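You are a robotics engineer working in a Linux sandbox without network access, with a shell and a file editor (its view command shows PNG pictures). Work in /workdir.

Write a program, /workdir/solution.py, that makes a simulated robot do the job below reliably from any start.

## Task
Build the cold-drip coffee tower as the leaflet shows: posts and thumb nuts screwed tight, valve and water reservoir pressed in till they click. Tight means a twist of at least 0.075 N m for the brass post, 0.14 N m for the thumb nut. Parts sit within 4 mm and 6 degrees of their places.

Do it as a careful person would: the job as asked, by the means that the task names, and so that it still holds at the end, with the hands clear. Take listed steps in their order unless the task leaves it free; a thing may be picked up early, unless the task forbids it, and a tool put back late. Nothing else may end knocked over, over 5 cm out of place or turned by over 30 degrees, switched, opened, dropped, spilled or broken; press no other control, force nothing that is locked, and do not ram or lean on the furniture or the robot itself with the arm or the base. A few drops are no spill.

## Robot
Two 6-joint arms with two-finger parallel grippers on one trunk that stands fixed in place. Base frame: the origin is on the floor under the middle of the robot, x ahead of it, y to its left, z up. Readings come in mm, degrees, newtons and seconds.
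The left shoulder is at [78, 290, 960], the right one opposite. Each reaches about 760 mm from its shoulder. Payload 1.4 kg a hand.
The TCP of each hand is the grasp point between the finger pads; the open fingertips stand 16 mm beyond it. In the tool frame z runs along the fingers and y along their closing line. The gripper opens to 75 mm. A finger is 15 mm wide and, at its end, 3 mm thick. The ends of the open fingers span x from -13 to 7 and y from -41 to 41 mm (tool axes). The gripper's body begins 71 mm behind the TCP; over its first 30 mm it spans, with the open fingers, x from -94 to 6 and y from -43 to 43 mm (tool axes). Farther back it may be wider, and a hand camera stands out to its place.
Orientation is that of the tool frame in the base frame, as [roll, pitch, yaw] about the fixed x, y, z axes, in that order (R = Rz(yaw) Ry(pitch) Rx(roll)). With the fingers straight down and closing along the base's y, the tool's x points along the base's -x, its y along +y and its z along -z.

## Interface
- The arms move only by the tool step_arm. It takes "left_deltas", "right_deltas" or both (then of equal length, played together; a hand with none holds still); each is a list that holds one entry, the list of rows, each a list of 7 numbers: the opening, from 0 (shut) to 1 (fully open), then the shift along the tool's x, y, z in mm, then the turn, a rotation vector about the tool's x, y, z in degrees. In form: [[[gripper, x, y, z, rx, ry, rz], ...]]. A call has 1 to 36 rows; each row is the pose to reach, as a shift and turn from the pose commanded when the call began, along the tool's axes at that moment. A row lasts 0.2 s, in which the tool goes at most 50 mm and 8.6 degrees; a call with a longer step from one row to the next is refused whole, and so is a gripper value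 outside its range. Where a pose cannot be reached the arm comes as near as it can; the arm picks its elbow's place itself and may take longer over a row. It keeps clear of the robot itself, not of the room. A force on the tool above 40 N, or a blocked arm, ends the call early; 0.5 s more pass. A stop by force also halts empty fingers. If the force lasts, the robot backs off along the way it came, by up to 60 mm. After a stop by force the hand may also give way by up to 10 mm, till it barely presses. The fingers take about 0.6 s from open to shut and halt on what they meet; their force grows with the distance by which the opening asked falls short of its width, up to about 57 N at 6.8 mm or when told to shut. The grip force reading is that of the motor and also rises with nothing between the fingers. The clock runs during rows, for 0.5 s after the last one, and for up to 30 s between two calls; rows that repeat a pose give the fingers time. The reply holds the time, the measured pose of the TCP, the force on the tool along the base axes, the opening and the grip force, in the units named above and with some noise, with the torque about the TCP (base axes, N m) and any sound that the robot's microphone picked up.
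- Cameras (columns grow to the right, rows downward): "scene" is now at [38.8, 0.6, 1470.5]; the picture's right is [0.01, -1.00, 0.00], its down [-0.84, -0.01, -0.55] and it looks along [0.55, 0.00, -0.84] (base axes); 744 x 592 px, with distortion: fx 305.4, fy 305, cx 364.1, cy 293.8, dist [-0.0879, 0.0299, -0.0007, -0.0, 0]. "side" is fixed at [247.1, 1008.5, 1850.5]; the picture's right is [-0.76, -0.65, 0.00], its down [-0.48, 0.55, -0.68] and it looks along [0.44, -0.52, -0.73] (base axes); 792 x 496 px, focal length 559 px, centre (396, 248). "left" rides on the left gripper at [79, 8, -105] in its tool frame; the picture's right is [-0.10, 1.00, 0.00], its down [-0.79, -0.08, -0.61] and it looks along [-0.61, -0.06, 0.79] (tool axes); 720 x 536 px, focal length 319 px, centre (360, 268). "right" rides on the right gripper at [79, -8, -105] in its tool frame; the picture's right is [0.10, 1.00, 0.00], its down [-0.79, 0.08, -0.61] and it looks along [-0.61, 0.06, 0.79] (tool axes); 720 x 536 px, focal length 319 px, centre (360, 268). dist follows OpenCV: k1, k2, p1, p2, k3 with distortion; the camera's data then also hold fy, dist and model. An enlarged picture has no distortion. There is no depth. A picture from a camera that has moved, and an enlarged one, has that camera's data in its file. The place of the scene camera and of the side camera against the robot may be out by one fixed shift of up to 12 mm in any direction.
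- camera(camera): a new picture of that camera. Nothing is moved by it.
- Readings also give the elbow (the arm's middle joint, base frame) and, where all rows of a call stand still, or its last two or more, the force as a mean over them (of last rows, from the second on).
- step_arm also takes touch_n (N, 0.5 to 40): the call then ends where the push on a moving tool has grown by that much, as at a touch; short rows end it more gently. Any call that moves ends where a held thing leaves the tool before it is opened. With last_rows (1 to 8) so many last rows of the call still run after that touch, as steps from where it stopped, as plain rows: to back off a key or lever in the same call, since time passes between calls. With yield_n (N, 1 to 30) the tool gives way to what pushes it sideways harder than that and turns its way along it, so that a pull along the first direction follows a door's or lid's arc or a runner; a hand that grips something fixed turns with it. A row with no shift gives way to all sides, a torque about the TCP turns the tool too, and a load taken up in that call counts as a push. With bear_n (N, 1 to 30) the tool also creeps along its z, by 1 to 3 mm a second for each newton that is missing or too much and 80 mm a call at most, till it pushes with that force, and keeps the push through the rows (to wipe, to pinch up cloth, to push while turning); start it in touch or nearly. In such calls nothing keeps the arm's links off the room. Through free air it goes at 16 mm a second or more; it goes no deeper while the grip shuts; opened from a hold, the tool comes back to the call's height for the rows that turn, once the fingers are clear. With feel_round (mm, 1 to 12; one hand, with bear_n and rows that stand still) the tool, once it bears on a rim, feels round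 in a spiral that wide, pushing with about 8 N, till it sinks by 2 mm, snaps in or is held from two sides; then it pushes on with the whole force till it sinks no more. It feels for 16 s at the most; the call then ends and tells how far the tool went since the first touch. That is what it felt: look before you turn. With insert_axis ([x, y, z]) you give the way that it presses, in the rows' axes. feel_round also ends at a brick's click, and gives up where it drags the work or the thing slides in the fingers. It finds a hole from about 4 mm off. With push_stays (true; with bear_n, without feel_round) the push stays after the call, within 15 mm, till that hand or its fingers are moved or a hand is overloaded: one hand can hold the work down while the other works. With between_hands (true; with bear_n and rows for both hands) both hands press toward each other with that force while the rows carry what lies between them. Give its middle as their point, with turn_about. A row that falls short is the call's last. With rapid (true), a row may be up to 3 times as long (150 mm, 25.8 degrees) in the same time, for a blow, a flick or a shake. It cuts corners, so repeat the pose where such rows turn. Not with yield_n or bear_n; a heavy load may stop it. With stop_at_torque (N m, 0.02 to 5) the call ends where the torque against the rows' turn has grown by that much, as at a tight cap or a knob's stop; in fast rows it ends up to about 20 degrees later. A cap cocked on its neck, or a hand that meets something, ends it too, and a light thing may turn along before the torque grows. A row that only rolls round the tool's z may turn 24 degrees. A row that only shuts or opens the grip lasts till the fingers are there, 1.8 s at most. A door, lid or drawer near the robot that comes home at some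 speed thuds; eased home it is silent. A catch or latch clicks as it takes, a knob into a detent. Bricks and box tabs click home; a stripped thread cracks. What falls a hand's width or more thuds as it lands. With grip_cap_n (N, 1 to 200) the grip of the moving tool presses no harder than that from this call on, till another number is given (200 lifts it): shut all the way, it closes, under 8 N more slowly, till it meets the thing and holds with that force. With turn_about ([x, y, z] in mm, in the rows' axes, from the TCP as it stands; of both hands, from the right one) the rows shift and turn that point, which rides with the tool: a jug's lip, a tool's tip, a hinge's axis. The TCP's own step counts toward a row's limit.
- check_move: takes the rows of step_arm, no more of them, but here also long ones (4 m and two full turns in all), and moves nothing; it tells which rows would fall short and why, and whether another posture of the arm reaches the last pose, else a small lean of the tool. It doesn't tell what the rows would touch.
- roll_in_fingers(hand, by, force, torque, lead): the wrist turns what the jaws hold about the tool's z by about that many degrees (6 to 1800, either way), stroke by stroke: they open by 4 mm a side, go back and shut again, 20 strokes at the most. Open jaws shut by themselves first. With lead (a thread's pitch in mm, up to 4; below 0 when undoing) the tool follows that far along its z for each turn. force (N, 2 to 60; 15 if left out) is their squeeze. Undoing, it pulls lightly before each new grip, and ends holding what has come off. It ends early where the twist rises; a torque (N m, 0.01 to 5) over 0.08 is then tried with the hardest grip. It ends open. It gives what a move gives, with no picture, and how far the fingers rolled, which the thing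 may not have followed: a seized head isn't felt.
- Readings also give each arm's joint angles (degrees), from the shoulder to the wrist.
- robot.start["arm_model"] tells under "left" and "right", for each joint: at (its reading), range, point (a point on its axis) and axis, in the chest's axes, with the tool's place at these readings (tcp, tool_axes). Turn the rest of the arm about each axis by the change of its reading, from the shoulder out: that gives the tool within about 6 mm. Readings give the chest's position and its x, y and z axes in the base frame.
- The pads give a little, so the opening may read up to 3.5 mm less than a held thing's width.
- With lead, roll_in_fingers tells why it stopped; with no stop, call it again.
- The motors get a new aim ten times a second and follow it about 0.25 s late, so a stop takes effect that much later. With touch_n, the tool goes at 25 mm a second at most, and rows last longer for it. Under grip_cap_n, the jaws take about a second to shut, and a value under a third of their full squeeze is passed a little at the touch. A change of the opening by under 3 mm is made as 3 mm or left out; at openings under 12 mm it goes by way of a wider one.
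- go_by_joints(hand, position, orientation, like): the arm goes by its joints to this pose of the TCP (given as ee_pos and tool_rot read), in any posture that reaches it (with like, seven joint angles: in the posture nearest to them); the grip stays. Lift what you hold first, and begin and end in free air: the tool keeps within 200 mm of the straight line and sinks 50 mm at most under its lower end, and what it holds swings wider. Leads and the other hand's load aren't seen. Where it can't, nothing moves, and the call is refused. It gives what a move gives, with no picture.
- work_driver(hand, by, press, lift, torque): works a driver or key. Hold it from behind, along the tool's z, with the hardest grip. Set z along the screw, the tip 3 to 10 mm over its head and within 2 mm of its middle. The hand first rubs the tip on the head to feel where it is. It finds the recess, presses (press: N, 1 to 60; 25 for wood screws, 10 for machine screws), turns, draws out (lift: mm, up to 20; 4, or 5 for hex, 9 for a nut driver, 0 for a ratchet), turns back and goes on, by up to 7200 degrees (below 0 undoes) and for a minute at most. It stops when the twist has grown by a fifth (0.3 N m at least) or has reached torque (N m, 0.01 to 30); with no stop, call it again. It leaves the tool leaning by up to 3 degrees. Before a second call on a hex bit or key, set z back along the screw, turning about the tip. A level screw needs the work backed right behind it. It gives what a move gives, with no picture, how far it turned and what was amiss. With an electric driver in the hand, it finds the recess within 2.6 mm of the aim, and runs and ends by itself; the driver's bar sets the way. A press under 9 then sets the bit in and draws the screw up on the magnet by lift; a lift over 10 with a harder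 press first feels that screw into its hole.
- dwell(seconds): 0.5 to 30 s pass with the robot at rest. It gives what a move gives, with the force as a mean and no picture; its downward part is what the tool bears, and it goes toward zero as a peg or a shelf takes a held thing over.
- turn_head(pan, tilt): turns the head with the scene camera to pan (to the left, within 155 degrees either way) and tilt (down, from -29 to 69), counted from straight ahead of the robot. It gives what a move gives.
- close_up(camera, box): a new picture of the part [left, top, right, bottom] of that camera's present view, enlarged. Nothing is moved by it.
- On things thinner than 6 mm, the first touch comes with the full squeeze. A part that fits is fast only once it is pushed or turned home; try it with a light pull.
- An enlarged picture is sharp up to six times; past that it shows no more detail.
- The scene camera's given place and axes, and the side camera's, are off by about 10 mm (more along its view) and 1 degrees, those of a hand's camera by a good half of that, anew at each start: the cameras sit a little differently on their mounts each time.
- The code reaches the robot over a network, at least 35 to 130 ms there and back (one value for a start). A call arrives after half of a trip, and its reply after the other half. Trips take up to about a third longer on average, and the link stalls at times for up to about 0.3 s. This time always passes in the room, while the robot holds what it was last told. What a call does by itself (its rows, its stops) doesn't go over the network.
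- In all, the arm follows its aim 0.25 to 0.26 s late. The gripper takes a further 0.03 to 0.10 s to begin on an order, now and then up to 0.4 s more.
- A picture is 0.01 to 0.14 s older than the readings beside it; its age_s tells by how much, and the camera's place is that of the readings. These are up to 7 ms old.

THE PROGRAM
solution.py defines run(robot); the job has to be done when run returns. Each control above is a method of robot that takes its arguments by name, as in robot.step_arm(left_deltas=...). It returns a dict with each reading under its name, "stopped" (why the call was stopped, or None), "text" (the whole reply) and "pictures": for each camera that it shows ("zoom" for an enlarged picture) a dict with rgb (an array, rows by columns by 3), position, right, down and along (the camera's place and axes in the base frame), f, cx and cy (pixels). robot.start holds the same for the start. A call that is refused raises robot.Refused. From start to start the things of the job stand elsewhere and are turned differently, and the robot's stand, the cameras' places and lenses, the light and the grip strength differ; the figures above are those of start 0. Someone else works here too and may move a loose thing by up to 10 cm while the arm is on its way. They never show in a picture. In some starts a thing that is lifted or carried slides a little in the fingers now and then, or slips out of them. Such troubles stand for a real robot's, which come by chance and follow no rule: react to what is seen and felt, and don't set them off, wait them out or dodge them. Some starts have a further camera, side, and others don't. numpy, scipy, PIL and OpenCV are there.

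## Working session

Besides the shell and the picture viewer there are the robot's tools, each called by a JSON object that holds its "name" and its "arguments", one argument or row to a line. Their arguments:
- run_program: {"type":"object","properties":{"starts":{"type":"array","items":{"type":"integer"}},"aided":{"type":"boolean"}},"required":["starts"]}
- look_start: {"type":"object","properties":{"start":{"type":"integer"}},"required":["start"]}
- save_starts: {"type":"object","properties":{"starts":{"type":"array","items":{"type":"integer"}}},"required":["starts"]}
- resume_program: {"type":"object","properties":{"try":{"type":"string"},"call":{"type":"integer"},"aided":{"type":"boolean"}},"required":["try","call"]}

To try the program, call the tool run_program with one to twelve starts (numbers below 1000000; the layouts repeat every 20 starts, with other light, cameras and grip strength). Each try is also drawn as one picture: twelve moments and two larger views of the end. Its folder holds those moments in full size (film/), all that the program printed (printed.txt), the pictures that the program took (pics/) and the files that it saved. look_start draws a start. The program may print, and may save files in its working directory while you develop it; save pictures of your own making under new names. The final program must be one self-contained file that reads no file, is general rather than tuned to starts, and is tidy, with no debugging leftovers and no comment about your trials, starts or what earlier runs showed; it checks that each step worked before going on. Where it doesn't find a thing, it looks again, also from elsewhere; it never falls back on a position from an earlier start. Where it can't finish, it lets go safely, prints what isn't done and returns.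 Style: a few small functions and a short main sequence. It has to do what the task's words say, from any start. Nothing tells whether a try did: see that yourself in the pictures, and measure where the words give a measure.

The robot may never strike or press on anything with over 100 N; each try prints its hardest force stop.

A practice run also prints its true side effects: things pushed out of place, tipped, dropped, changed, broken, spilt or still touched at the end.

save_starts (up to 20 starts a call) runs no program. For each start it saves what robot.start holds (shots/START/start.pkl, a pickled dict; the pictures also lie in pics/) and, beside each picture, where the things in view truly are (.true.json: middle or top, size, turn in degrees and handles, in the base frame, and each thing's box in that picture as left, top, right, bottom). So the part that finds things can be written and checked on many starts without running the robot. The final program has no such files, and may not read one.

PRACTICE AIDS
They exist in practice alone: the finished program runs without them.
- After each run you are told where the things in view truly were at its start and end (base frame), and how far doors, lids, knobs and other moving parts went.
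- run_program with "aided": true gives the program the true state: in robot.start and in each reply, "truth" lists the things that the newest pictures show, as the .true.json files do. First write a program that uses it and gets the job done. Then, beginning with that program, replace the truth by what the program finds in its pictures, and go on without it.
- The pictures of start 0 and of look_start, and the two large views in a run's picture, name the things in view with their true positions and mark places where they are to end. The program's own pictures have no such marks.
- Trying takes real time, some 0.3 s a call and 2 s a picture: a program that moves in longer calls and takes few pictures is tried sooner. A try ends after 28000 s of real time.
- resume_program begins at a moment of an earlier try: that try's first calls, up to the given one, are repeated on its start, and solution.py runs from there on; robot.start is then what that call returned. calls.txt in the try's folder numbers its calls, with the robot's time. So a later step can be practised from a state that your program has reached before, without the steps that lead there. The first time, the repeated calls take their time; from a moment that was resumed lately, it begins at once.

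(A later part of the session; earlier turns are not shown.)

```bash
cd /workdir/dev; cat src/45_cell.py src/50_grips.py src/60_survey.py
```

```text
# ---------------------------------------------------------------- the work cell

PARKED = np.array([-60.0, -20, 70, 60, 90, 0])
TILE = np.array([700, 546])  # the pixels that each enlarged picture adds to a panorama
CALIBRATION_POSES = [(340, 0, 65, 0), (340, -30, 50, 35), (290, -10, 80, -25), (350, 35, 60, 25), (400, 40, 40, -30),
                     (470, 0, 40, 0)]  # distance from the shoulder, heading, dip and roll


class Router:
    """Finds a path of postures that keeps room mm clear, or near its ends about as much as they have themselves."""

    def __init__(self, arm, goal, room, clearance):
        self.arm, self.room, self.clearance, self.ends = arm, room, clearance, np.array([arm.posture, goal])
        at_ends = clearance(self.ends)
        if at_ends[1] < -2:
            raise NoWay(f"no room for the {arm.name} arm")
        self.least = np.clip(1, at_ends - 5, at_ends - 0.7)

    def is_free(self, a, b):
        for path in (densely([a, b], step) for step in (100, 14)):
            wanted = (self.least + 0.06 * span(path[:, None] - self.ends)).min(1)
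            if (self.clearance(path) < np.minimum(wanted, self.room)).any():
                return False
        return True

    def stray(self, q):
        """A random posture near this one, more likely up and back."""
        T, size = forward(self.arm.side, q), DICE.choice((15, 40, 100))
        move = DICE.random(3) @ [UP, -T[:3, 2], 0.6 * DICE.normal(size=3)]
        return inverse(self.arm.side, pose(turn(DICE.normal(0, DICE.random() * size / 4, 3)) @ T[:3, :3], T[:3, 3] + size * move))

    def shorten(self, path):
        leap = next(k for k in range(len(path) - 1, 0, -1) if k == 1 or self.is_free(path[0], path[k]))
        return [path[0], *(self.shorten(path[leap:]) if leap < len(path) - 1 else path[-1:])]

    def find(self):
        """Grows branches from both ends till two of them can be joined."""
        if self.is_free(*self.ends):
            return self.ends
        trees = [[[q]] for q in self.ends]
        for side in (0, 1) * 600:
            branch = trees[side][int(len(trees[side]) * DICE.random() ** 0.7)]
            q = self.stray(branch[-1])
            if self.arm.margin(q) > min(5, self.arm.margin(branch[-1])) and self.is_free(branch[-1], q):
                trees[side].append(branch + [q])
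                other = max(trees[1 - side], key=lambda other: len(other) * DICE.random())
                if self.is_free(q, other[-1]):
                    return self.shorten((branch + [q] + other[::-1])[::1 - 2 * side])
        raise NoWay(f"no free way for the {self.arm.name} arm")


class Cell:
    """The robot and all that is known to be round it."""

    def __init__(self, robot):
        self.robot = robot
        self.arms = [Arm(robot, "left", 1), Arm(robot, "right", -1)]
        self.arms[0].partner, self.arms[1].partner = self.arms[::-1]
        self.head = Body("scene", T=given_pose(robot.start["pictures"]["scene"]))
        self.furniture = [Body("trunk", TRUNK, np.eye(4))]
        self.missing, self.parts = [Body(name, SHAPES[name]) for name in SHAPES for _ in PEGS.get(name, "1")], []
        self.base, self.block = self.missing[:2]
        self.strictness = 0.45  # a part that shows less than this share of its edges counts as moved

    def named(self, name):
        return [part for part in self.parts if part.name == name]

    def lose(self, part):
        self.parts.remove(part)
        self.missing.append(part)
        part.attach(None)

    @property
    def movables(self):
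        return self.parts + self.arms[0].bodies + self.arms[1].bodies

    def enlarged(self, camera, slope, spread):
        """An enlarged picture round a ray of the camera; slope and spread (upward) are tangents of angles."""
        lens = self.robot.start["pictures"][camera.name]
        size, (k1, k2), r2 = np.array(lens["rgb"].shape[1::-1]), lens.get("dist", (0, 0))[:2], slope @ slope
        half = size * np.clip(lens["f"] * spread / size[1], 1 / 12, 1 / 2.2)
        centre = np.clip([lens["cx"], lens["cy"]] + lens["f"] * slope * (1 + k1 * r2 + k2 * r2 ** 2), half, size - half)
        box = [int(x) for x in np.r_[centre - half, centre + half]]
        return self.robot.close_up(camera=camera.name, box=box)["pictures"]["zoom"]

    def view(self, camera, point=None, radius=0):
        """A new picture; if a point is given, an enlarged one of what lies within the radius of it."""
        if point is None:
            return View(self.robot.camera(camera=camera.name)["pictures"][camera.name], camera)
        P = apply(inv(camera.world), point)
        depth = max(P[2], 1)
        return View(self.enlarged(camera, P[:2] / depth, radius * length(P) / depth ** 2), camera)

    def panorama(self, camera, points):
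        """A view of all the points, put together from enlarged pictures."""
        P, f = apply(inv(camera.world), points), 1400 if camera is self.head else 750
        pixels = f * np.clip(P[:, :2] / np.maximum(P[:, 2:], 1), (-0.85, -0.65), (0.85, 0.65))
        counts = np.ceil((np.ptp(pixels, axis=0) + 0.15 * f) / TILE).astype(int)
        size = counts * TILE
        corner, rgb = (pixels.min(0) + pixels.max(0) - size) / 2, np.zeros((*size[::-1], 3), np.uint8)
        for index in np.ndindex(*counts):
            tile = self.enlarged(camera, (corner + np.add(index, 0.5) * TILE) / f, 0.53 * TILE[1] / f)
            k = f / tile["f"]
            warp = np.c_[k * np.eye(2), -corner - 0.5 - k * (np.array([tile["cx"], tile["cy"]]) - 0.5)]
            cv2.warpAffine(np.ascontiguousarray(tile["rgb"], np.uint8), warp, size, rgb, borderMode=cv2.BORDER_TRANSPARENT)
        return View({"rgb": rgb, "f": f, "cx": -corner[0], "cy": -corner[1]}, camera)

    def refit(self, views, freedoms, doubt=1.5, reach=6.0):
        """Fits the cameras, which may be off by doubt mm, and the bodies that are given a freedom, to the views."""
        unknowns = [Unknown(body, spread, apply(body.T @ inv(body.world), body.middle)) for body, spread in freedoms.items()]
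        cameras = [view.camera for view in views]
        for arm in self.arms:
            if arm.camera in cameras:
                arm.frame.T = arm.root
                unknowns.append(Unknown(arm.frame, [doubt] * 3 + [doubt / 5] * 3, arm.hand.world[:3, 3]))
        if self.head in cameras:
            unknowns.append(Unknown(self.head, [0.1] * 3 + [0.02] * 3))
        return fit(itertools.product(views, self.parts), unknowns, self.movables, reach)

    def look(self, arm, point, freedoms, reach=6.0):
        """Refits to pictures of the point from the arm's own camera, and from the others that have it in view."""
        views = [self.view(arm.camera), self.view(self.head, point, 130)]
        helper = arm.partner.camera
        if angle_between(apply(inv(helper.world), point), UP) < 42:
            views.append(self.view(helper, point, 95))
        return self.refit(views, freedoms, reach / 4, reach)

    def clearance(self, arm, postures, gap, ignore=(), caution=3):
        """For each posture, the least distance of the arm and its load from anything else."""
        load = [arm.held] if arm.held and arm.held not in ignore else []
        probes, own = [], []
        for q in postures:
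            arm.show(q, gap)
            tip = np.vstack([arm.hand.skin(caution)] + [body.skin() for body in arm.fingers + load])
            own.append(min((link.distance(tip[::5, :3], 100) - tip[::5, 3]).min() for link in arm.links[:2]))
            probes.append(np.vstack([tip] + [link.skin(caution + 3) for link in arm.links[1:]]))
        arm.show(arm.posture, arm.gap)
        rows = np.vstack(probes)
        others = [b for b in self.furniture + self.movables if b not in arm.bodies + load and b not in ignore]
        distance = np.min([body.distance(rows[:, :3], 120) for body in others], 0) - rows[:, 3]
        return np.minimum(distance.reshape(len(probes), -1).min(1), own)

    def room(self, arm, poses, ignore=()):
        """The least clearance of the arm in these poses of its tool; minus infinity if it does not reach them."""
        way = [arm.posture_for(T) for T in poses]
        return -np.inf if any(q is None for q in way) else self.clearance(arm, way, arm.gap, ignore).min()

    def travel(self, arm, goal, room=20.0):
        """Moves to a posture round all that is in the way, and the more slowly the nearer it passes."""
        if goal is None:
            raise NoWay(f"the {arm.name} arm cannot reach that far")
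        clearance = functools.partial(self.clearance, arm, gap=max(arm.gap, arm.opening))
        path = densely(Router(arm, goal, room, clearance).find(), 20)[1:]
        arm.follow(path, np.clip(2.5 * clearance(path), 12, 45 if arm.held else 75), free=True)

    def park(self, arm):
        if length(arm.posture - PARKED) > 5:
            self.travel(arm, PARKED)

    def calibrate(self, arm):
        """Learns the arm's errors from pictures of the parts, taken in several postures."""
        ahead, doubt = unit((np.mean([part.middle for part in self.parts], 0) - arm_root(arm.side)) * [1, 1, 0]), 15.0
        for distance, heading, dip, roll in CALIBRATION_POSES:
            T = tool_pose(arm_root(arm.side) + distance * ahead, bearing(ahead) + heading * arm.side, dip, roll * arm.side)
            postures = (arm.posture_for(shift(0, 0, z) @ T, 8) for z in range(-50, 200, 25))
            q = next((q for q in postures if q is not None and self.clearance(arm, [q], 75)[0] > 25 + 2 * doubt), None)
            if q is not None:
                self.travel(arm, q, 20 + 2 * doubt)
                if agreement(self.refit([self.view(arm.camera)], {}, doubt, 3 * doubt)) > 0.45:
                    arm.learn()
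                    doubt = max(doubt / 3, 2.5)
                arm.frame.T = arm.root
        if len(arm.samples) < 3:
            raise Trouble(f"the {arm.name} hand's camera does not recognise the parts")

    def fit_mount(self, arm):
        """Finds where the camera sits on its hand, from the outline of the fingers at two openings."""
        sightings = []
        for opening in (20, 75):
            arm.spread(opening)
            outlines = [Body("outline", [Wire(FINGER_OUTLINE * [1, side, 1])], shift(0, side * arm.gap / 2, 0), arm.hand) for side in (1, -1)]
            sightings += itertools.product([self.view(arm.camera)], outlines)
        fit(sightings, [Unknown(arm.camera, [8, 8, 8, 0.5, 0.5, 0.5])], [], 25)


# ---------------------------------------------------------------- choosing grips

Grip = collections.namedtuple("Grip", "tool width cost")  # the tool's pose in the part's frame
Reach = collections.namedtuple("Reach", "cost arm grip tool away")  # a grip put on a part; open fingers come from away

# Where a round part may be pinched: height, diameter, and how far from the TCP toward the fingertips.
PINCHES = {
    "post": [(70, 15.8, 2), (45, 15.8, 2), (125, 11, 2), (170, 11, 2)],
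    "flask": [(26, 64, 2)],
    "chamber": [(45, 52, 2)],
    "filter": [(34, 11, 9), (38, 11, 8), (2, 43, 6)],
    "spreader": [(14.5, 54, 8), (3.5, 42.6, 9)],
    "nut": [(14.5, 21.8, 7)],
    "valve": [(38, 32, 6), (43, 32, 9), (27, 32, 9), (12, 13, 9), (25, 32, 13)],
    "reservoir": [(55, 58, 2), (75, 58, 6), (41, 58, 6), (6, 14, 9)],
    "cover": [(25, 16, 9), (13, 60, 9), (8, 60, 8)],
}
POKES = [(70, 0), (55, 0), (42, 0), (35, 0), (40, 35), (40, -35), (36, 90), (36, -90)]  # dip and roll of shut fingers that press
PICK_LIFT, RELEASE = 35, 8
DIPS = (-90, -60, -45, -30, -15, 0, 10, 20, 30, 38, 45, 52, 60, 75, 90)


def pinch(point, heading, dip, roll, depth):
    return tool_pose(point, heading, dip, roll) @ shift(0, 0, -depth)


def gripper(T, gap):
    hand = Body("hand", PALM, T)
    return [hand] + [Body("finger", solids, shift(0, side * gap / 2, 0), hand) for solids, side in zip(FINGERS, (1, -1))]


def apart(bodies, others):
    rows = np.vstack([body.skin() for body in bodies])
    return min((other.distance(rows[:, :3], 60) - rows[:, 3]).min() for other in others)


@functools.cache
def grips(name):
    """The grips that a part allows, the best first."""
    if name in PINCHES:
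        found = [Grip(pinch((0, 0, height), 0, dip, roll, depth), width, 6 * rank + abs(dip - 45) / 8 + roll / 60)
                 for rank, (height, width, depth) in enumerate(PINCHES[name]) for dip in DIPS for roll in (0, 180)]
    else:
        found = [Grip(pinch((x, y, 6), heading, 0, roll, 0), 12, abs(heading - 90) / 15 + abs(x) / 6)
                 for x, y in ((0, -32 if name == "wide shelf" else -23), (45, -10), (-45, -10))
                 for heading in (50, 70, 90, 110, 130) for roll in (90, -90)]
        found += [Grip(pinch((x, 0, 2.8 + 9.5 * np.cos(np.radians(dip - 45))), heading, dip, 0, 9), 30, x / 20 + abs(dip - 70) / 15)
                  for x in (58, 74) for heading in (0, 180) for dip in (45, 60, 75, 90)]
    if name == "valve":  # by its two faces, when it lies crosswise
        found += [Grip(pinch((12, 0, 35), heading, 0, roll, 11) @ shift(x, 0, 0), 26, 40 + abs(heading - 180) / 10)
                  for heading in range(90, 271, 15) for roll in (90, -90) for x in (0, -4)]
    part = Body(name, SHAPES[name], np.eye(4))
    return sorted((g for g in found if apart(gripper(g.tool, g.width + 3), [part]) > 0.8), key=lambda g: g.cost)


@functools.cache
def symmetries(name):
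    return [pose(rot("z", angle)) for angle in range(0, 360, 10 if name in PINCHES else 180)]


def open_gap(grip, spare=14):
    return min(grip.width + spare, 75)


def held_grip(arm):
    return Grip(inv(arm.held.T), arm.gap + 0.6, 0)


@contextlib.contextmanager
def supposing(thing, **values):
    """Gives attributes other values for a while."""
    before = {key: getattr(thing, key) for key in values}
    vars(thing).update(values)
    try:
        yield
    finally:
        vars(thing).update(before)


@contextlib.contextmanager
def posed(arm, q, gap):
    """Shows the arm in another posture for a while."""
    arm.show(q, gap)
    try:
        yield
    finally:
        arm.show(arm.posture, arm.gap)


def strain(postures):
    """A cost that grows as postures near the joint limits or bend the wrist aside."""
    if any(q is None for q in postures):
        return np.inf
    return 30 / min(joint_margin(q) for q in postures) + abs(postures[0][4] - 90) / 20 + abs(postures[0][5]) / 60


def find_reach(cell, arm, grip, part, place, lift, spare, room=1.2):
    """The easiest free way to have this grip on the part at a place, and lift mm above it."""
    tools = [place @ S @ grip.tool for S in symmetries(part.name)]
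    postures = [[arm.posture_for(shift(0, 0, z) @ T, 2.5) for z in (0, lift)] for T in tools]
    costs = [strain(pair) for pair in postures]
    free = functools.partial(cell.clearance, arm, caution=6, ignore=arm.partner.bodies)
    with supposing(part, T=place, parent=None), supposing(arm, held=None):
        for k in np.argsort(costs)[:np.isfinite(costs).sum()]:
            if free(postures[k][:1], open_gap(grip, spare))[0] < room:
                continue
            with supposing(part, T=shift(0, 0, -1000)):
                if free(postures[k][1:], grip.width + 3)[0] < room:
                    continue
            for away in 50 * unit([UP - 2 * tools[k][:3, 2], -tools[k][:3, 2], UP]):
                way = [arm.posture_for(shift(away * share) @ tools[k], 2.5) for share in (0.15, 0.35, 0.65, 1)]
                if strain(way) < np.inf and (free(way, open_gap(grip, spare)) > room + np.array([0, 0, 0.8, 2.8])).all():
                    return Reach(costs[k] + grip.cost / 2, arm, grip, tools[k], away)


def find_meeting(cell, part, give, take):
    """Where one hand can pass the part to the other: the giver's posture, and the taker's Reach."""
    giver, taker, back = give.arm, take.arm, shift(0, 0, -50)
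    holding = [body for z in (0, -20) for body in gripper(give.grip.tool @ shift(0, 0, z), open_gap(give.grip))]
    tools = [S @ take.grip.tool for S in symmetries(part.name)]
    gaps = [apart(gripper(T, open_gap(take.grip)) + gripper(T @ shift(0, 0, -20), take.grip.width), holding) for T in tools]
    roomy = [(T, gap) for T, gap in zip(tools, gaps) if gap > 5]
    choices = []
    for R, (T, gap) in zip(Rotation.random(2000, 0).as_matrix(), itertools.cycle(roomy)):
        place = pose(R, DICE.uniform((330, -80, 980), (480, 80, 1100))) @ shift(-part.solids[0].box.mean(0))
        if (place @ T)[0, 2] > -0.2 and (place @ give.grip.tool)[0, 2] > -0.2:
            pairs = [[arm.posture_for(place @ tool @ step, 8) for step in (np.eye(4), back)]
                     for arm, tool in ((giver, give.grip.tool), (taker, T))]
            choices.append((sum(map(strain, pairs)) + 150 / gap, place, place @ T, pairs))
    for cost, place, tool, (giving, taking) in sorted(choices, key=first)[:40]:
        if cost < np.inf and cell.clearance(giver, giving, 75, taker.bodies + [part]).min() > 25:
            with posed(giver, giving[0], give.grip.width), supposing(part, T=place, parent=None), supposing(taker, held=None):
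                others = [body for body in cell.parts + cell.furniture if body is not part]
                if (cell.clearance(taker, taking, open_gap(take.grip)).min() > 1.2 and apart([part], others) > 25
                        and cell.clearance(taker, taking, 75, giver.fingers + [giver.hand, part]).min() > 25):
                    return giving[0], Reach(cost, taker, take.grip, tool, -50 * tool[:3, 2])


def reaches(cell, part, *where):
    found = (find_reach(cell, arm, grip, part, *where) for grip in grips(part.name) for arm in cell.arms)
    return (reach for reach in found if reach)


def plan_grips(cell, part, goal, lift):
    """The grip that brings the part to its goal, or else two, with a hand-over between them; None if there are none."""
    starts = [Reach(0, arm, held_grip(arm), None, None) for arm in cell.arms if arm.held is part]
    ends, direct, best = [], [], (np.inf, None)
    for end in reaches(cell, part, goal, lift, RELEASE):
        ends.append(end)
        start = not starts and find_reach(cell, end.arm, end.grip, part, part.world, PICK_LIFT, 14)
        direct += [start._replace(cost=start.cost + end.cost)] if start else []
        if direct and min(map(first, direct)) < end.grip.cost + 5:
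            break
    if direct:
        return [min(direct, key=first)]
    starts = starts or list(reaches(cell, part, part.world, PICK_LIFT, 14))
    pairs = sorted(((a.cost + b.cost, [a, b]) for a, b in itertools.product(starts, ends) if a.arm is not b.arm), key=first)
    for count, (cost, pair) in enumerate(pairs):
        if cost + 12 > best[0] or count > (40 if best[1] else 150):
            break
        meeting = find_meeting(cell, part, *pair)
        best = min(best, (cost + meeting[1].cost, pair), key=first) if meeting else best
    return best[1]


# ---------------------------------------------------------------- finding things

ON_TABLE, LOOSE = np.array([8, 8, 0.05, 0.02, 0.02, 6]), np.array([8, 8, 0.3, 1, 1, 10])
SEEN = 0.52  # the share of its edges that a part shows when it is there


def level_head(view, bodies, reach, rises=(0,)):
    """Corrects the scene camera's height and tilt, so that bodies of known size and height fit its view."""
    movers, trials = [view.camera] + bodies, []
    starts, pixels = [body.T for body in movers], [view.project(body.middle) for body in bodies]
    for rise in rises:
        view.camera.T = shift(0, 0, rise) @ starts[0]
        for body, body.T, pixel in zip(bodies, starts[1:], pixels):
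            body.T = shift(view.point_at(pixel, body.middle[2]) - body.middle) @ body.T
        unknowns = [Unknown(body, [60, 60, *(ON_TABLE if stands(body) else LOOSE)[2:]], body.middle) for body in bodies]
        matches = fit(itertools.product([view], bodies), unknowns + [Unknown(view.camera, [0, 0, 15, 0.5, 0.5, 0])], bodies, reach)
        trials.append((agreement(matches), [body.T for body in movers]))
    score, poses = max(trials, key=first)
    for body, T in zip(movers, poses):
        body.T = T
    return score


def find_table(view):
    """The table's rim, from where its green top ends in a picture as seen from above."""
    step, best = 4, (-np.inf, None)
    x, y = np.mgrid[-340:1300:step, -1100:1100:step]
    redness = np.clip(lookup(view.lab, *view.project(np.dstack([x, y, TABLE + 0 * x])).transpose(2, 0, 1))[..., 1], -8, 8)
    rim = TABLE_EDGES[0].edges(None, 2 * step)
    for yaw in np.arange(-60, 60, 1.5):
        T, template = pose(rot("z", yaw)) @ shift(0, 350, 0), np.zeros((240, 320), np.float32)
        for outside in range(-14, 15, step):
            cells = apply(T, rim[:, :3] + outside * np.cross(rim[:, 3:], UP))[:, :2] / step + (120.5, 160.5)
            np.add.at(template, tuple(cells.astype(int).clip(0, (239, 319)).T), np.sign(outside))
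        _, score, _, (column, row) = cv2.minMaxLoc(cv2.matchTemplate(redness, template, cv2.TM_CCORR))
        best = max(best, (score, shift(x[row + 120, 0], y[0, column + 160], TABLE) @ T), key=first)
    return Body("table", TABLE_EDGES, best[1])


def stands(body):
    return body.T[2, 2] > 0.99 and body.name not in ("valve", "reservoir")


def refine(views, body, poses, others, reach):
    """Fits a body from each of the poses; yields each Match while the body is in the pose that it led to."""
    for body.T in poses:
        unknown = Unknown(body, ON_TABLE if stands(body) else LOOSE, body.middle)
        yield fit(itertools.product(views, [body]), [unknown], others, reach)[body]


def jiggled(part, count, size):
    """The part's pose, and others near it on the table."""
    moves = DICE.normal(0, size, (count, 3)) * (np.arange(count) > 0)[:, None]
    return [shift(x, y, 0) @ about(part.middle, rot("z", yaw)) @ part.T for x, y, yaw in moves]


def furnish(cell, view, rises):
    """Finds the table, and with it the counter and the two leaflets."""
    table = find_table(view)
    leaflets = [Body("leaflet", FURNITURE["leaflet"], table.T @ place) for place in LEAFLETS]
    if rises:
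        level_head(view, [table, leaflets[1]], 24, rises)
    for body in [table] + leaflets:
        poses = [body.T @ shift(x, 0, 0) for x in range(-24, 25, 8)]
        body.T = max(((m.share, body.T) for m in refine([view], body, poses, cell.parts, 10)), key=first)[1]
    cell.furniture[1:] = [Body(name, FURNITURE[name], table.T) for name in ("table", "counter")] + leaflets


def table_spots(cell):
    return apply(cell.furniture[1].T, [(x, y, 0) for x in range(25, 480, 90) for y in range(-45, -570 - x, -90)])


@functools.cache
def restings(name):
    """The poses in which a part can rest on a table: the upright ones, and all others."""
    if name not in PINCHES:
        return [pose(rot("z", yaw)) for yaw in range(-180, 180 if name == "block" else 0, 5)], []
    profile, poses = SHAPES[name][0].loops[0], []
    hull = ConvexHull(np.vstack([profile, profile * (-1, 1)]))
    for ends, (outward, upward, offset) in zip(hull.points[hull.simplices], hull.equations):
        if outward > -1e-6 and upward > -0.99 and length(ends[0] - ends[1]) > 15:
            T = pose(rot("y", np.degrees(np.arctan2(outward, -upward))), -offset * UP)
            T = shift(-apply(T, SHAPES[name][0].box.mean(0)) * (1, 1, 0)) @ T
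            poses += [pose(rot("z", yaw)) @ T for yaw in range(0, 360, 360 if upward > 0.99 else 4 if name == "post" else 15)]
    return [np.eye(4)], poses


def likeness(view, part, spots):
    """How like the part's own, from 0 to 1, the colour is where the view should show it; the spots show the table's."""
    colour = view.colour(0.85 * part.skin()[::3, :3] + 0.15 * part.middle) - view.colour(spots)
    return 1 / (1 + (max(length((colour - TINTS[part.name]) * (0.3, 1.3, 1)) - 8, 0) / 15) ** 2)


def guesses(view, part, spots, poses):
    """The likeliest places of the part in these poses, each within 55 mm of one of the spots."""
    found = []
    for spot in spots[view.shows(spots, -50)]:
        here = []
        for T in poses:
            part.T = shift(spot) @ T
            outline = Outline(view, part, [])
            if len(outline) > 30:
                scores, level = outline.votes(55 * view.scale(spot))
                _, score, _, best = cv2.minMaxLoc(scores)
                pixel = view.project(part.middle) + level * (np.array(best) - len(scores) // 2)
                part.T = shift(view.point_at(pixel, part.middle[2]) - part.middle) @ part.T
                here.append((-score * likeness(view, part, spots), part.T))
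        found += sorted(here, key=first)[:5]
    return [T for _, T in sorted(found, key=first)[:14]]


def is_possible(cell, part):
    """Whether the part is over the table and not inside something else."""
    others = [body for body in cell.movables if part not in body.chain()]
    return (cell.furniture[1].distance(np.array([[*part.middle[:2], TABLE - 5]]))[0] < 5
            and apart([part], others + cell.furniture) > -4 and all(length(part.middle - other.middle) > 12 for other in others))


def settle(cell, views, part, poses, best):
    """Fits the part from each of the poses; returns the best score and pose so far."""
    for match in refine(views, part, poses, cell.movables, 4):
        if match.points > 40 and match.share > best[0] and is_possible(cell, part):
            tints = [likeness(view, part, table_spots(cell)) for view in views if view.shows(part.middle)]
            best = max(best, (match.share * max(tints, default=0), part.T), key=first)
    part.T = best[1]
    return best


def locate(cell, views, part, enough=SEEN):
    """Looks for a missing part: where it was, on the block, in the tower, and then all over the table."""
    places = [] if part.T is None else [part.T]
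    places += [cell.block.T @ shift(peg) for peg in PEGS.get(part.name, []) if cell.block in cell.parts]
    places += [cell.base.T @ shift(x, 0, BASE_TOP + sum(SEATS[name][:1 + (name != "filter")]))
               for name, x in STEPS if name == part.name and cell.base in cell.parts]
    best = settle(cell, views, part, places, (0, part.T))
    for poses in restings(part.name):
        if best[0] < enough + 0.05:
            best = settle(cell, views, part, [T for view in views for T in guesses(view, part, table_spots(cell), poses)], best)
            for size in (6, 3, 2) if best[0] > 0.2 else ():
                best = settle(cell, views, part, jiggled(part, 12, size), best)
    print(part.name, round(best[0], 2), end="; ")
    if best[0] > enough:
        cell.missing.remove(part)
        cell.parts.append(part)
        for view in views:
            view.erase(part)


def survey(cell, view):
    """Finds the furniture and the parts in a panorama, and corrects the scene camera by them."""
    furnish(cell, view, range(-30, 31, 10))
    locate(cell, [view], cell.base, 0.3)
    level_head(view, cell.parts or cell.furniture[3:], 4, range(-24, 25, 6))
    for part in list(cell.missing):
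        locate(cell, [view], part)
    level_head(view, cell.parts or cell.furniture[3:], 4)
    furnish(cell, view, ())


def overview(cell, arm):
    """A view of the table from a hand's camera, which stays valid after the arm has gone again."""
    middle = apply(cell.furniture[1].T, (220, -330 + 110 * arm.side, 0)) + DICE.normal(0, 40, 3) * (1, 1, 0)
    heading = bearing(middle - arm_root(arm.side))
    tools = (tool_pose(middle, heading, dip) @ shift(-CAMERA_IN_TOOL - distance * unit([-0.4, 0, 1]))
             for distance in (480, 420, 360) for dip in range(75, 30, -10))
    postures = (arm.posture_for(T, 6) for T in tools)
    cell.travel(arm, next((q for q in postures if q is not None and cell.clearance(arm, [q], 75)[0] > 30), None))
    view = cell.panorama(arm.camera, table_spots(cell))
    cell.refit([view], {}, 3, 10)
    view.camera = Body("still", T=arm.camera.world)
    cell.park(arm)
    return view


def review(cell):
    """Checks that the loose parts are still where they were, and looks for those that are not, also from the hands."""
    views = [cell.panorama(cell.head, table_spots(cell))]
    loose = [part for part in cell.parts if part.parent is None]
    matches = cell.refit(views, {part: NUDGED for part in loose}, reach=4)
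    for part in loose:
        if matches[part].points > 40 and matches[part].share < 0.42:
            cell.lose(part)
    for arm, enough in ((None, SEEN), *((arm, SEEN - 0.08) for arm in cell.arms if not arm.held)):
        with contextlib.suppress(NoWay):
            views += [overview(cell, arm)] if arm and cell.missing else []
        for part in cell.parts if cell.missing else ():
            views[-1].erase(part)
        for part in list(cell.missing):
            locate(cell, views, part, enough)
```

```bash
cd /workdir/dev; cat src/70_handling.py src/80_fastening.py src/90_main.py
```

```text
# ---------------------------------------------------------------- handling the parts

TIGHT, CLICKS = {"post": 0.075, "nut": 0.14}, ("valve", "reservoir")  # the twist asked for (N m); what is pressed in
Seat = collections.namedtuple("Seat", "height rest gates")

# A part's height over the base's top, how much higher it rests till it is screwed or pressed home,
# and the heights over its seat at which it meets something that it has to be lined up with.
SEATS = {"post": Seat(0, 4, [11.5]), "flask": Seat(0, 0, [6]), "wide shelf": Seat(90, 0, [134, 116]),
         "chamber": Seat(86, 0, [16]), "filter": Seat(105, 8, [47]), "spreader": Seat(145, 0, [7]),
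         "narrow shelf": Seat(205, 0, [19]), "nut": Seat(217.5, 6, [7.5]), "valve": Seat(195.3, 2, [18]),
         "reservoir": Seat(228.4, 2, [15]), "cover": Seat(306.5, 0, [7])}

# How far a part may have shifted (mm) and turned (degrees) since it was last seen.
HELD, RESTING, NUDGED = np.array([2, 1, 2, 2, 3, 2]), np.array([2, 2, 2, 2, 2, 2]), np.array([0.7, 0.7, 0.05, 0.05, 0.05, 0.5])


def watch(cell, arm, point):
    """Brings the other hand to where its camera sees the point from another side."""
    helper, seen_along = arm.partner, bearing(point - arm.camera.world[:3, 3])
    choices = []
    for heading, dip, distance in itertools.product(range(-110, 111, 10), (30, 42, 55, 70), (220, 280, 350, 430)):
        T = tool_pose(point, heading, dip) @ shift(-CAMERA_IN_TOOL - distance * unit([-0.3, 0, 1]))
        q = helper.posture_for(T, 6)
        if q is not None:
            choices.append((distance / 100 + 5 * abs(np.cos(np.radians(heading - seen_along))) + strain([q]) / 4, T, q))
    near = point + arc(0, 0, 12)[::6] @ np.eye(3)[:2]
    for _, T, q in sorted(choices, key=first):
        hidden = any(body.hides(near, apply(T, CAMERA_IN_TOOL), 2).any() for body in arm.bodies)
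        if not hidden and cell.clearance(helper, [q], 75)[0] > 50:
            helper.opening = 75.0
            with contextlib.suppress(NoWay):
                return cell.travel(helper, q)


def sight(cell, arm, part, freedom, point=None):
    """Measures a part's pose anew, and the base's with it."""
    point = part.middle if point is None else point
    tower = [other for other in cell.parts if cell.base in other.chain() and length((point - cell.base.middle)[:2]) < 100]
    for reach in (6, 18):
        before = part.T, cell.base.T
        matches = cell.look(arm, point, {cell.base: NUDGED * reach / 6, part: np.multiply(freedom, reach / 6)}, reach)
        amiss = [bodies[0] for bodies in ([part], tower) if agreement({b: matches[b] for b in bodies}, 25, 0.6) < cell.strictness]
        if not amiss:
            return
        part.T, cell.base.T = before
    raise Trouble(f"the {amiss[0].name} is not where it was expected")


def grasp(arm, grip, force=30):
    arm.grip(force)
    arm.heard = ""
    if not -5 < arm.gap - grip.width < 3:
        arm.spread(open_gap(grip))
        raise Trouble(f"the {arm.name} hand did not get its grip")


def release(reach):
    arm = reach.arm
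    arm.held.attach(None)
    arm.held = None
    arm.spread(open_gap(reach.grip, RELEASE))
    arm.glide(shift(reach.away) @ arm.hand.world, 10)


def comes_up(arm, move):
    """Lifts the held part in short steps, and gives up if the hand is held back, so that nothing else is carried off."""
    start, count = arm.hand.world, int(length(move) / 19) + 1
    for goal in (shift(move * (k + 1) / count) @ start for k in range(count)):
        arm.glide(goal, 8)
        if goal[2, 3] - arm.hand.world[2, 3] > 10:
            arm.glide(start, 8)
            return False
    return True


def leave_stuck(cell, arm):
    """Lets go of a part that does not come up; in the tower, its thread or catch has taken."""
    part = arm.held
    release(Reach(0, arm, held_grip(arm), None, -50 * arm.hand.world[:3, 2]))
    x, y, _ = apply(inv(cell.base.world), part.middle)
    if part.name in (*TIGHT, *CLICKS) and abs(x) < 85 and abs(y) < 8:
        part.attach(cell.base)
    raise Trouble(f"the {part.name} is stuck")


def lift_off(cell, arm):
    """Lifts the part just grasped: straight up, or aslant where something overhangs it."""
    def room(move):
        way = [shift(move * share) @ arm.hand.world for share in (0.15, 0.3, 0.5, 0.75, 1)]
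        return min(cell.room(arm, way, [cell.furniture[1]]), 3)

    moves = [PICK_LIFT * UP] + [np.r_[aside, PICK_LIFT] for r in (15, 35, 70) for aside in arc(0, 0, r)[::4]]
    seated = arm.held.world[2, 2] > 0.99 and (arm.held.world[2, 3] > TABLE + 10 or arm.held.name in CLICKS)
    move = moves[0] if seated or room(moves[0]) == 3 else max(moves, key=lambda move: room(move) - length(move) / 50)
    if not comes_up(arm, move):
        leave_stuck(cell, arm)


def pick(cell, part, reach):
    arm, before = reach.arm, part.world
    arm.opening = min(reach.grip.width + 30, 75)
    cell.travel(arm, arm.posture_for(shift(reach.away) @ reach.tool))
    sight(cell, arm, part, 2 * NUDGED)
    if length(part.world[:3, 3] - before[:3, 3]) > 5:
        raise Trouble(f"the {part.name} has been moved")
    arm.opening = open_gap(reach.grip)
    tool = part.world @ inv(before) @ reach.tool
    arm.glide(shift(reach.away / 2) @ tool, 15, free=True)
    arm.home_in(tool, 10)
    grasp(arm, reach.grip)
    arm.held = part
    part.attach(arm.hand)
    lift_off(cell, arm)


def hand_over(cell, part, giver, take):
    """Passes the part to the other hand."""
    sight(cell, giver, part, HELD)
    give = Reach(0, giver, held_grip(giver), None, None)
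    meeting = find_meeting(cell, part, give, take)
    if not meeting:
        raise Trouble(f"the hands cannot meet at the {part.name}")
    taker, take = take.arm, meeting[1]
    with posed(giver, meeting[0], giver.gap):
        local = inv(part.world) @ take.tool
    cell.travel(giver, meeting[0])
    taker.opening = open_gap(take.grip)
    cell.travel(taker, taker.posture_for(shift(take.away) @ take.tool))
    for back in (18, 0):
        sight(cell, taker, part, HELD)
        taker.home_in(part.world @ local @ shift(0, 0, -back), 12)
    grasp(taker, take.grip)
    giver.spread(open_gap(give.grip))
    giver.held, taker.held = None, part
    part.attach(taker.hand)
    giver.glide(giver.hand.world @ shift(0, 0, -50), 12)
    cell.park(giver)
    sight(cell, taker, part, HELD)


def put_down(cell, arm):
    """Lays the held part on a free spot of the table that both hands reach."""
    part, others = arm.held, [other for other in cell.parts if other is not arm.held] + cell.furniture[2:]
    sight(cell, arm, part, HELD)
    upright, lying = restings(part.name)
    poses = upright * (part.name not in (*CLICKS, "post")) + sorted(lying, key=lambda T: 3 * abs(T[2, 2]) - T[0, 2])
    spots = apply(cell.furniture[1].T, [(x, y, 0) for x in range(70, 300, 20) for y in range(-70, -500 - x, -20)])
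    costs = length(spots[:, :2] - (400, 0)) - 5 * np.min([other.distance(spots + 10 * UP, 110) for other in others], 0)
    for T, spot in itertools.product(poses, spots[np.argsort(costs)[:40:4]]):
        reach = find_reach(cell, arm, held_grip(arm), part, shift(spot) @ T, PICK_LIFT, RELEASE)
        if reach and apart([part.at(shift(spot) @ T)], others) > 15:
            cell.travel(arm, arm.posture_for(shift(0, 0, PICK_LIFT) @ reach.tool))
            sight(cell, arm, part, HELD)
            arm.glide(shift(0, 0, -2) @ reach.tool, 6)
            return release(reach)
    raise Trouble(f"there is no place to put the {part.name} down")


def drag_out(cell, part):
    """Slides a flat part toward the free middle of the table, with the shut fingertips on it; tells whether it could."""
    touch = apply(part.world, part.solids[0].loops[0][-1, 1] * UP)
    others = [other for other in cell.parts if other is not part] + cell.furniture[2:]
    moves, choices = arc(0, 0, 65) @ np.eye(3)[:2], []
    move = min(moves, key=lambda move: length((touch + move)[:2]) - 2 * apart([part.at(shift(move) @ part.T)], others))
    for arm, heading, (dip, roll) in itertools.product(cell.arms, range(-45, 46, 15), POKES):
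        T = tool_pose(touch, bearing(touch - arm_root(arm.side)) + heading, dip, roll) @ shift(-FINGERTIP)
        way = [arm.posture_for(shift(step) @ T, 2.5) for step in (40 * UP, 0 * UP, move, move + 40 * UP)]
        choices.append((strain(way) - dip / 10, arm, T, way))
    for cost, arm, T, way in sorted(choices, key=first):
        if cost < np.inf and cell.clearance(arm, way, 0, [part], 6).min() > 2:
            arm.spread(0)
            cell.travel(arm, way[0])
            sight(cell, arm, part, NUDGED)
            for step in (-4 * UP, move - 4 * UP, move + 40 * UP):
                arm.glide(shift(step) @ T, 6)
            part.T = shift(move) @ part.T
            return True


def bring_nearer(cell, part):
    """Moves a part that lies or is held badly to a better place; the fingers may graze a neighbour to get at it."""
    for room in () if part.parent else (1.2, -0.5, -2, -3.5):
        starts = list(reaches(cell, part, part.world, PICK_LIFT, 14, room))
        if starts:
            pick(cell, part, min(starts, key=first))
            break
        if part.name in ("spreader", "cover") and stands(part) and drag_out(cell, part):
            break
    for arm in cell.arms:
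        if arm.held:
            put_down(cell, arm)


def fetch(cell, part, goal, lift):
    """Gets the part into a hand that can take it to its goal, and returns that hand's Reach there."""
    for arm in cell.arms:
        reach = arm.held is part and find_reach(cell, arm, held_grip(arm), part, goal, lift, RELEASE)
        if reach:
            return reach
    plan = plan_grips(cell, part, goal, lift)
    if not plan:
        bring_nearer(cell, part)
        raise Trouble(f"no grip brought the {part.name} from where it lay to its place")
    if plan[0].arm.held is not part:
        pick(cell, part, plan[0])
    for give, take in zip(plan, plan[1:]):
        hand_over(cell, part, give.arm, take)
    arm = plan[-1].arm
    for grip, room in itertools.product((held_grip(arm), plan[-1].grip), (1.2, -0.5)):
        reach = find_reach(cell, arm, grip, part, goal, lift, RELEASE, room)
        if reach:
            return reach
    raise Trouble(f"the {part.name} sits badly in the hand")


def seat_of(cell, part, x):
    """The pose of the part in the tower, turned as little from its present one as its symmetry allows."""
    seat, R = cell.base.world @ shift(x, 0, BASE_TOP + SEATS[part.name].height), part.world[:3, :3]
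    if part.name in PINCHES:
        return pose(swing(R[:, 2], seat[:3, 2]) @ R, seat[:3, 3])
    return min((seat @ S for S in symmetries(part.name)), key=lambda T: length(turn_vector(R.T @ T[:3, :3])))


def off_seat(cell, part, x):
    """How far the part is beside its seat and over it (mm), and how far it is turned from it (degrees)."""
    miss = inv(seat_of(cell, part, x)) @ part.world
    ends = np.outer([-1, 1], [0 if part.name in PINCHES else POST_SPAN, 0, 0])
    return length((apply(miss, ends) - ends)[:, :2]).max(), miss[2, 3], length(turn_vector(miss))


def hold_over(cell, arm, x, offset, pace, free):
    """Moves the held part to an offset from its seat."""
    arm.glide(shift(offset) @ seat_of(cell, arm.held, x) @ inv(arm.held.T), pace, free)


def pass_gate(cell, arm, x, gate, rest):
    """Lowers the held part through a gate, lining it up on the way; where it catches, lifts it and tries again."""
    part = arm.held
    for attempt in range(14):
        if attempt and not comes_up(arm, (gate + 18 - off_seat(cell, part, x)[1]) * UP):
            return
        aim = np.r_[DICE.normal(0, 0.08 * attempt, 2), 0]
        for height in (18, 12, 7, 3.5):
            hold_over(cell, arm, x, aim + (gate + height) * UP, 6, True)
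            if height == 12:
                sight(cell, arm, part, HELD, part.world[:3, 3])
        if off_seat(cell, part, x)[0] < 1.6 + 0.2 * attempt:
            hold_over(cell, arm, x, aim + max(gate - 9, rest - 3) * UP, 3, False)
            sight(cell, arm, part, HELD, part.world[:3, 3])
            aside, height, turned = off_seat(cell, part, x)
            if height < max(gate - 4, rest + 2.5) and aside < 3 and turned < 4:
                return
    raise Trouble(f"the {part.name} does not go in")


def set_in(cell, part, x):
    """Fetches a part and lowers it onto its seat; returns the Reach of the hand that still holds it."""
    seat = SEATS[part.name]
    lift = seat.gates[0] + 20
    reach = fetch(cell, part, shift(0, 0, seat.rest) @ seat_of(cell, part, x), lift)
    arm = reach.arm
    cell.travel(arm, arm.posture_for(shift(0, 0, lift) @ reach.tool))
    watch(cell, arm, seat_of(cell, part, x)[:3, 3] + seat.gates[0] * UP)
    sight(cell, arm, part, HELD, part.world[:3, 3])
    for gate in seat.gates:
        pass_gate(cell, arm, x, gate, seat.rest)
    for height in np.arange(seat.rest - 1.5, seat.gates[-1] - 9, 36)[::-1]:
        hold_over(cell, arm, x, height * UP, 6, False)
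        sight(cell, arm, part, HELD, part.world[:3, 3])
    return reach


def let_go(cell, reach, x):
    """Leaves the held part in the tower, and checks that it sits there."""
    arm, part = reach.arm, reach.arm.held
    release(reach)
    part.T = shift(0, 0, SEATS[part.name].rest * (part.name in TIGHT)) @ seat_of(cell, part, x)
    sight(cell, arm, part, RESTING, part.world[:3, 3] + 20 * UP)
    aside, height, turned = off_seat(cell, part, x)
    if aside > 3.5 or height > 3.5 + SEATS[part.name].rest * (part.name in TIGHT) or turned > 5.5:
        raise Trouble(f"the {part.name} does not sit well")
    part.attach(cell.base)


def draw_out(cell, arm):
    """Lifts the held part straight up till it is clear of the other parts."""
    part, others = arm.held, [other for other in cell.parts if other is not arm.held]
    rises = (z for z in range(0, 170, 10) if apart([part.at(shift(0, 0, z) @ part.world)], others) > 6)
    rise = next(rises, 0)
    if rise and not comes_up(arm, max(rise, 30) * UP):
        leave_stuck(cell, arm)


def stand_back(cell):
    """Ends whatever the hands were doing, and takes the empty ones out of the way."""
    for arm in sorted(cell.arms, key=lambda arm: (arm.push, -length(arm.hand.world[:3, 3] - cell.base.middle))):
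        if arm.held and arm.gap < 4:
            cell.lose(arm.held)
            arm.held = None
        if arm.push:
            arm.send([arm.posture] * 6)
        if arm.held:
            draw_out(cell, arm)
            continue
        if arm.gap > arm.opening + 2:
            arm.spread(arm.gap + RELEASE)
        cell.park(arm)


# ---------------------------------------------------------------- screwing and pressing

Sweep = collections.namedtuple("Sweep", "score arm grip headings")
HOLD_SPOTS = [(0, 0), (30, 40), (55, 35), (84, 35)]  # held down near its middle, the base turns least easily
PITCH, SINKING = 1.0, np.array([0.2, 0.2, 3, 0.1, 0.1, 0])  # the threads' pitch; how a part on one may have moved
PULSE = np.array([0.3, 0.55, 0.8, 1, 1, 1, 1, 0.7, 0.4, 0.15, 0])  # a push, row by row


def find_hold(cell, arm, x, y):
    """A pose in which the shut fingertips touch the base that far from its middle, with the hand over to its own side."""
    choices = []
    spots = apply(cell.base.world, list(itertools.product({-x, x}, {-y, y}, [BASE_TOP])))
    for spot, heading, (dip, roll) in itertools.product(spots, range(-90, 91, 15), POKES):
        T = tool_pose(spot, heading, dip, roll) @ shift(-FINGERTIP)
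        postures = [arm.posture_for(shift(0, 0, z) @ T, 4) for z in (8, 30)]
        choices.append((strain(postures) + abs(roll) / 15 - arm.side * (T[1, 3] + apply(T, WRIST_IN_TOOL)[1]) / 20, T, postures))
    for cost, T, postures in sorted(choices, key=first):
        if cost < np.inf and cell.clearance(arm, postures, 0, arm.partner.bodies, 13).min() > 4:
            return T


def find_sweep(cell, arm, part):
    """The best grip for turning a standing part, for its leverage and the length of its stroke, and the headings it passes."""
    def score(count):
        return 50 * np.log(count - 1) + 4 * grip.width - grip.cost if count > 5 else 0

    best, headings = Sweep(0, arm, None, []), np.arange(150, -151, -6)
    for grip in grips(part.name):
        postures = [arm.posture_for(pose(rot("z", h), part.world[:3, 3]) @ grip.tool, 6) for h in headings]
        free = np.array([q is not None and abs(q[4] - 90) < 68 and q[2] > 38 for q in postures])
        if score(free.sum()) > best.score:
            free[free] = cell.clearance(arm, list(itertools.compress(postures, free)), open_gap(grip), (), 12) > 2.5
            run = max((list(run) for ok, run in itertools.groupby(range(len(free)), free.__getitem__) if ok), key=len, default=[])
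            best = max(best, Sweep(score(len(run)), arm, grip, headings[run]), key=first)
    return best


def plan_screwing(cell, part):
    """The best Sweep of one hand, and the pose in which the other holds the base down meanwhile."""
    plans = []
    for helper, (x, y) in itertools.product(cell.arms, HOLD_SPOTS):
        hold = find_hold(cell, helper, x, y)
        if hold is not None:
            with posed(helper, helper.posture_for(hold), 0):
                sweep = find_sweep(cell, helper.partner, part)
            plans += [(sweep.score - 0.6 * x, sweep, hold)] if sweep.score else []
    if not plans:
        raise Trouble(f"no room to turn the {part.name}")
    return max(plans, key=first)[1:]


def path_round(sweep, part):
    """The postures in which the hand passes round the part's axis, clockwise."""
    path = [sweep.arm.posture_for(pose(rot("z", h), part.world[:3, 3]) @ sweep.grip.tool, -1) for h in sweep.headings]
    if any(q is None for q in path):
        raise Trouble(f"the {sweep.arm.name} arm cannot turn the {part.name}")
    return path


def hold_down(cell, arm, hold):
    """Presses the base onto the table with the shut fingertips."""
    arm.spread(0)
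    cell.travel(arm, arm.posture_for(shift(0, 0, 30) @ hold))
    sight(cell, arm, cell.base, NUDGED)
    arm.glide(shift(0, 0, 5) @ hold, 10, free=True)
    arm.glide(hold, 4)
    arm.send([arm.posture] * 6, push=12)


def way_in(cell, sweep, part):
    """Poses of the tool that lead from free air to the part, and round it to the middle of the sweep."""
    middle = np.median(sweep.headings)
    tools = [pose(rot("z", h), part.world[:3, 3]) @ sweep.grip.tool for h in sorted(sweep.headings, key=lambda h: abs(h - middle))]
    for tool, rise in itertools.product(tools, (0, 0.7, -0.4)):
        outside = shift(45 * unit(rise * UP - tool[:3, 2])) @ tool
        if cell.room(sweep.arm, [outside, blend(outside, tool, 0.6)], [part]) > 5:
            return outside, tool, tools[0]
    raise Trouble(f"no way in to the {part.name}")


def take_hold(cell, sweep, part, way):
    """Puts the open fingers round the part and tries the stroke, to learn the arm's errors along it."""
    arm, middle = sweep.arm, len(sweep.headings) // 2
    cell.travel(arm, arm.posture_for(way[0]))
    sight(cell, arm, part, SINKING)
    for T, pace in zip(way[1:], (12, 60)):
        arm.glide(T, pace, free=True)
    for leg in (np.s_[middle::-1], np.s_[:middle + 1], np.s_[middle:]):
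        arm.follow(path_round(sweep, part)[leg], 60, free=True)
        with contextlib.suppress(Trouble):
            sight(cell, arm, part, SINKING / 4)
            arm.learn()


def stroke(sweep, part, shut):
    """Ends the stroke under way, swings back open, and turns on till the wrist is straight; returns the twist felt there."""
    arm, path = sweep.arm, path_round(sweep, part)
    here, straight = span(path - arm.posture).argmin(), max(3, np.abs(np.array(path)[:, 4] - 90).argmin())
    legs = [(eased(arm.side, path[here:] + path[-1:], 70), arm.opening),
            (path[-1:] + eased(arm.side, path[::-1], 100), open_gap(sweep.grip)),
            (path[:1] + eased(arm.side, path[:straight + 1], 70), shut)]
    postures, openings = zip(*[(q, opening) for leg, opening in legs for q in leg])
    for k in range(0, len(postures), 36):
        arm.send(postures[k:k + 36], 0, openings[k:k + 36])
    return arm.twist


def tighten(cell, sweep, part):
    """Strokes till the twist has risen by what is asked, or two turns past the thread's length; tells whether it rose."""
    arm, width, asked, twists = sweep.arm, sweep.grip.width, TIGHT[part.name], [0.0]
    while len(twists) < (SEATS[part.name].rest / PITCH + 2) * 360 / np.ptp(sweep.headings) + 2:
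        shut = max(width - 4.3 - sum(twist > 0.1 for twist in twists), 0) if part.name == "nut" else 0
        twists.append(stroke(sweep, part, shut))
        if arm.gap < width - 2.4:
            raise Trouble(f"the fingers have come off the {part.name}")
        if max(min(twists[-2:]), twists[-1] - 0.1) > np.clip(np.median(twists), 0.02, 0.04) + asked:
            return True
        if len(twists) % 7 == 0:
            arm.spread(open_gap(sweep.grip))
            with contextlib.suppress(Trouble):
                sight(cell, arm, part, SINKING)
            arm.spread(shut)
    return False


def start_thread(cell, reach, x):
    """Gives the held part a short turn under a light push, so that its thread catches; returns the turned Reach."""
    arm, axis = reach.arm, reach.arm.held.world[:3, 3]
    for angle in range(-30, 0, 5):
        R = rot("z", angle)
        if cell.room(arm, [about(axis, R) @ shift(share * reach.away) @ arm.hand.world for share in (0, 0.5, 1)], [arm.held]) > 3:
            arm.send([arm.posture] * 2, 3)
            arm.send([arm.posture_for(about(axis, rot("z", a)) @ arm.hand.world, -5) for a in np.linspace(0, angle, 8)], 3)
            arm.send([arm.posture] * 2)
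            sight(cell, arm, arm.held, HELD, axis)
            if off_seat(cell, arm.held, x)[0] > 2.5:
                raise Trouble(f"the thread of the {arm.held.name} does not catch")
            return reach._replace(away=R @ reach.away)
    return reach


def screw(cell, part, x):
    """Screws a part down stroke by stroke, till the fingers slip on it at more than the twist asked for."""
    stand_back(cell)
    sweep, hold = plan_screwing(cell, part)
    arm, helper = sweep.arm, sweep.arm.partner
    hold_down(cell, helper, hold)
    arm.spread(open_gap(sweep.grip))
    way = way_in(cell, sweep, part)
    take_hold(cell, sweep, part, way)
    felt = tighten(cell, sweep, part)
    arm.spread(open_gap(sweep.grip))
    for T, pace in zip(way[::-1], (60, 60, 15)):
        arm.glide(T, pace)
    helper.send([helper.posture] * 5)
    helper.glide(shift(0, 0, 30) @ helper.hand.world, 10)
    height, rest = SEATS[part.name][:2]
    part.T = shift(x, 0, BASE_TOP + height + rest / 2)
    sight(cell, arm, part, SINKING, part.world[:3, 3] + 20 * UP)
    if off_seat(cell, part, x)[1] > (0.6 * rest if felt else 1):
        raise Trouble(f"the {part.name} has not gone down its thread")
    if not felt and part.name == "nut":
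        raise Trouble("the nut is not tight yet")
    part.T = shift(x, 0, BASE_TOP + height)


def press_home(cell, reach, x):
    """Presses the held part straight down, each time harder, till it is heard to snap in; then lets go."""
    arm, part = reach.arm, reach.arm.held
    arm.grip(200)
    for push in (4, 14, 19, 23, 27, 31):
        if "snap" not in arm.heard:
            sight(cell, arm, part, HELD)
            goal = shift(0, 0, off_seat(cell, part, x)[1] / 2) @ seat_of(cell, part, x) @ inv(part.T)
            arm.glide(goal, 6)
            with contextlib.suppress(Trouble):
                arm.send([arm.posture_for(goal, -1)] * len(PULSE), push * PULSE)
    release(reach)
    part.T = seat_of(cell, part, x)
    if "snap" not in arm.heard:
        raise Trouble(f"the {part.name} has not snapped in")
    part.attach(cell.base)


# ---------------------------------------------------------------- the job

# The leaflet's steps: each part, and where along the base it goes.
STEPS = [("post", -POST_SPAN), ("post", POST_SPAN), ("flask", 0), ("wide shelf", 0), ("chamber", 0), ("filter", 0),
         ("spreader", 0), ("narrow shelf", 0), ("nut", -POST_SPAN), ("nut", POST_SPAN), ("valve", 0), ("reservoir", 0),
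         ("cover", 0)]


def get_ready(cell):
    """Clears the view, finds all things, and measures the arms against them."""
    for arm in cell.arms:
        raised = arm.posture + (PARKED - arm.posture) * (0.08, 0.35, 0.35, 0.35, 0.35, 0.35)
        arm.follow(densely([arm.posture, raised, PARKED], 40), 60, free=True)
    survey(cell, cell.panorama(cell.head, cuboid(200, 950, -700, 700, TABLE, TABLE + 100)))
    for arm in cell.arms:
        cell.fit_mount(arm)
        cell.calibrate(arm)
        cell.park(arm)


def choose(cell, name, x):
    """The part for a step: the one that is already in its place or in a hand, or else a loose one."""
    parts = [part for part in cell.named(name) if part.parent is not cell.base or abs(part.T[0, 3] - x) < 10]
    if not parts or cell.base in cell.missing:
        raise Trouble(f"the {'base' if parts else name} is nowhere to be seen")
    return min(parts, key=lambda part: (part.parent is None, length(part.middle - cell.base.middle)))


def mount(cell, part, x):
    if part.parent is not cell.base:
        reach = set_in(cell, part, x)
        if part.name in CLICKS:
            return press_home(cell, reach, x)
        let_go(cell, start_thread(cell, reach, x) if part.name in TIGHT else reach, x)
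    if part.name in TIGHT:
        screw(cell, part, x)


def do_step(cell, name, x):
    for cell.strictness in np.linspace(0.45, 0.25, 12):
        try:
            stand_back(cell)
            review(cell)
            return mount(cell, choose(cell, name, x), x)
        except (Trouble, cell.robot.Refused) as trouble:
            print(f"Trying the {name} again: {trouble}.")
    raise Trouble(f"the {name} could not be mounted")


def finish(cell):
    """Lays down whatever a hand still holds, and parks the arms."""
    for arm in cell.arms * 2:
        with contextlib.suppress(Trouble, cell.robot.Refused):
            stand_back(cell)
            if arm.held:
                put_down(cell, arm)


def run(robot):
    cell, steps = Cell(robot), list(STEPS)
    try:
        get_ready(cell)
        while steps:
            do_step(cell, *steps[0])
            steps.pop(0)
        print("The tower is built.")
    except (Trouble, robot.Refused) as trouble:
        print(f"Stopping, as {trouble}. Not done: {', '.join(name for name, _ in steps)}.")
    finish(cell)
```

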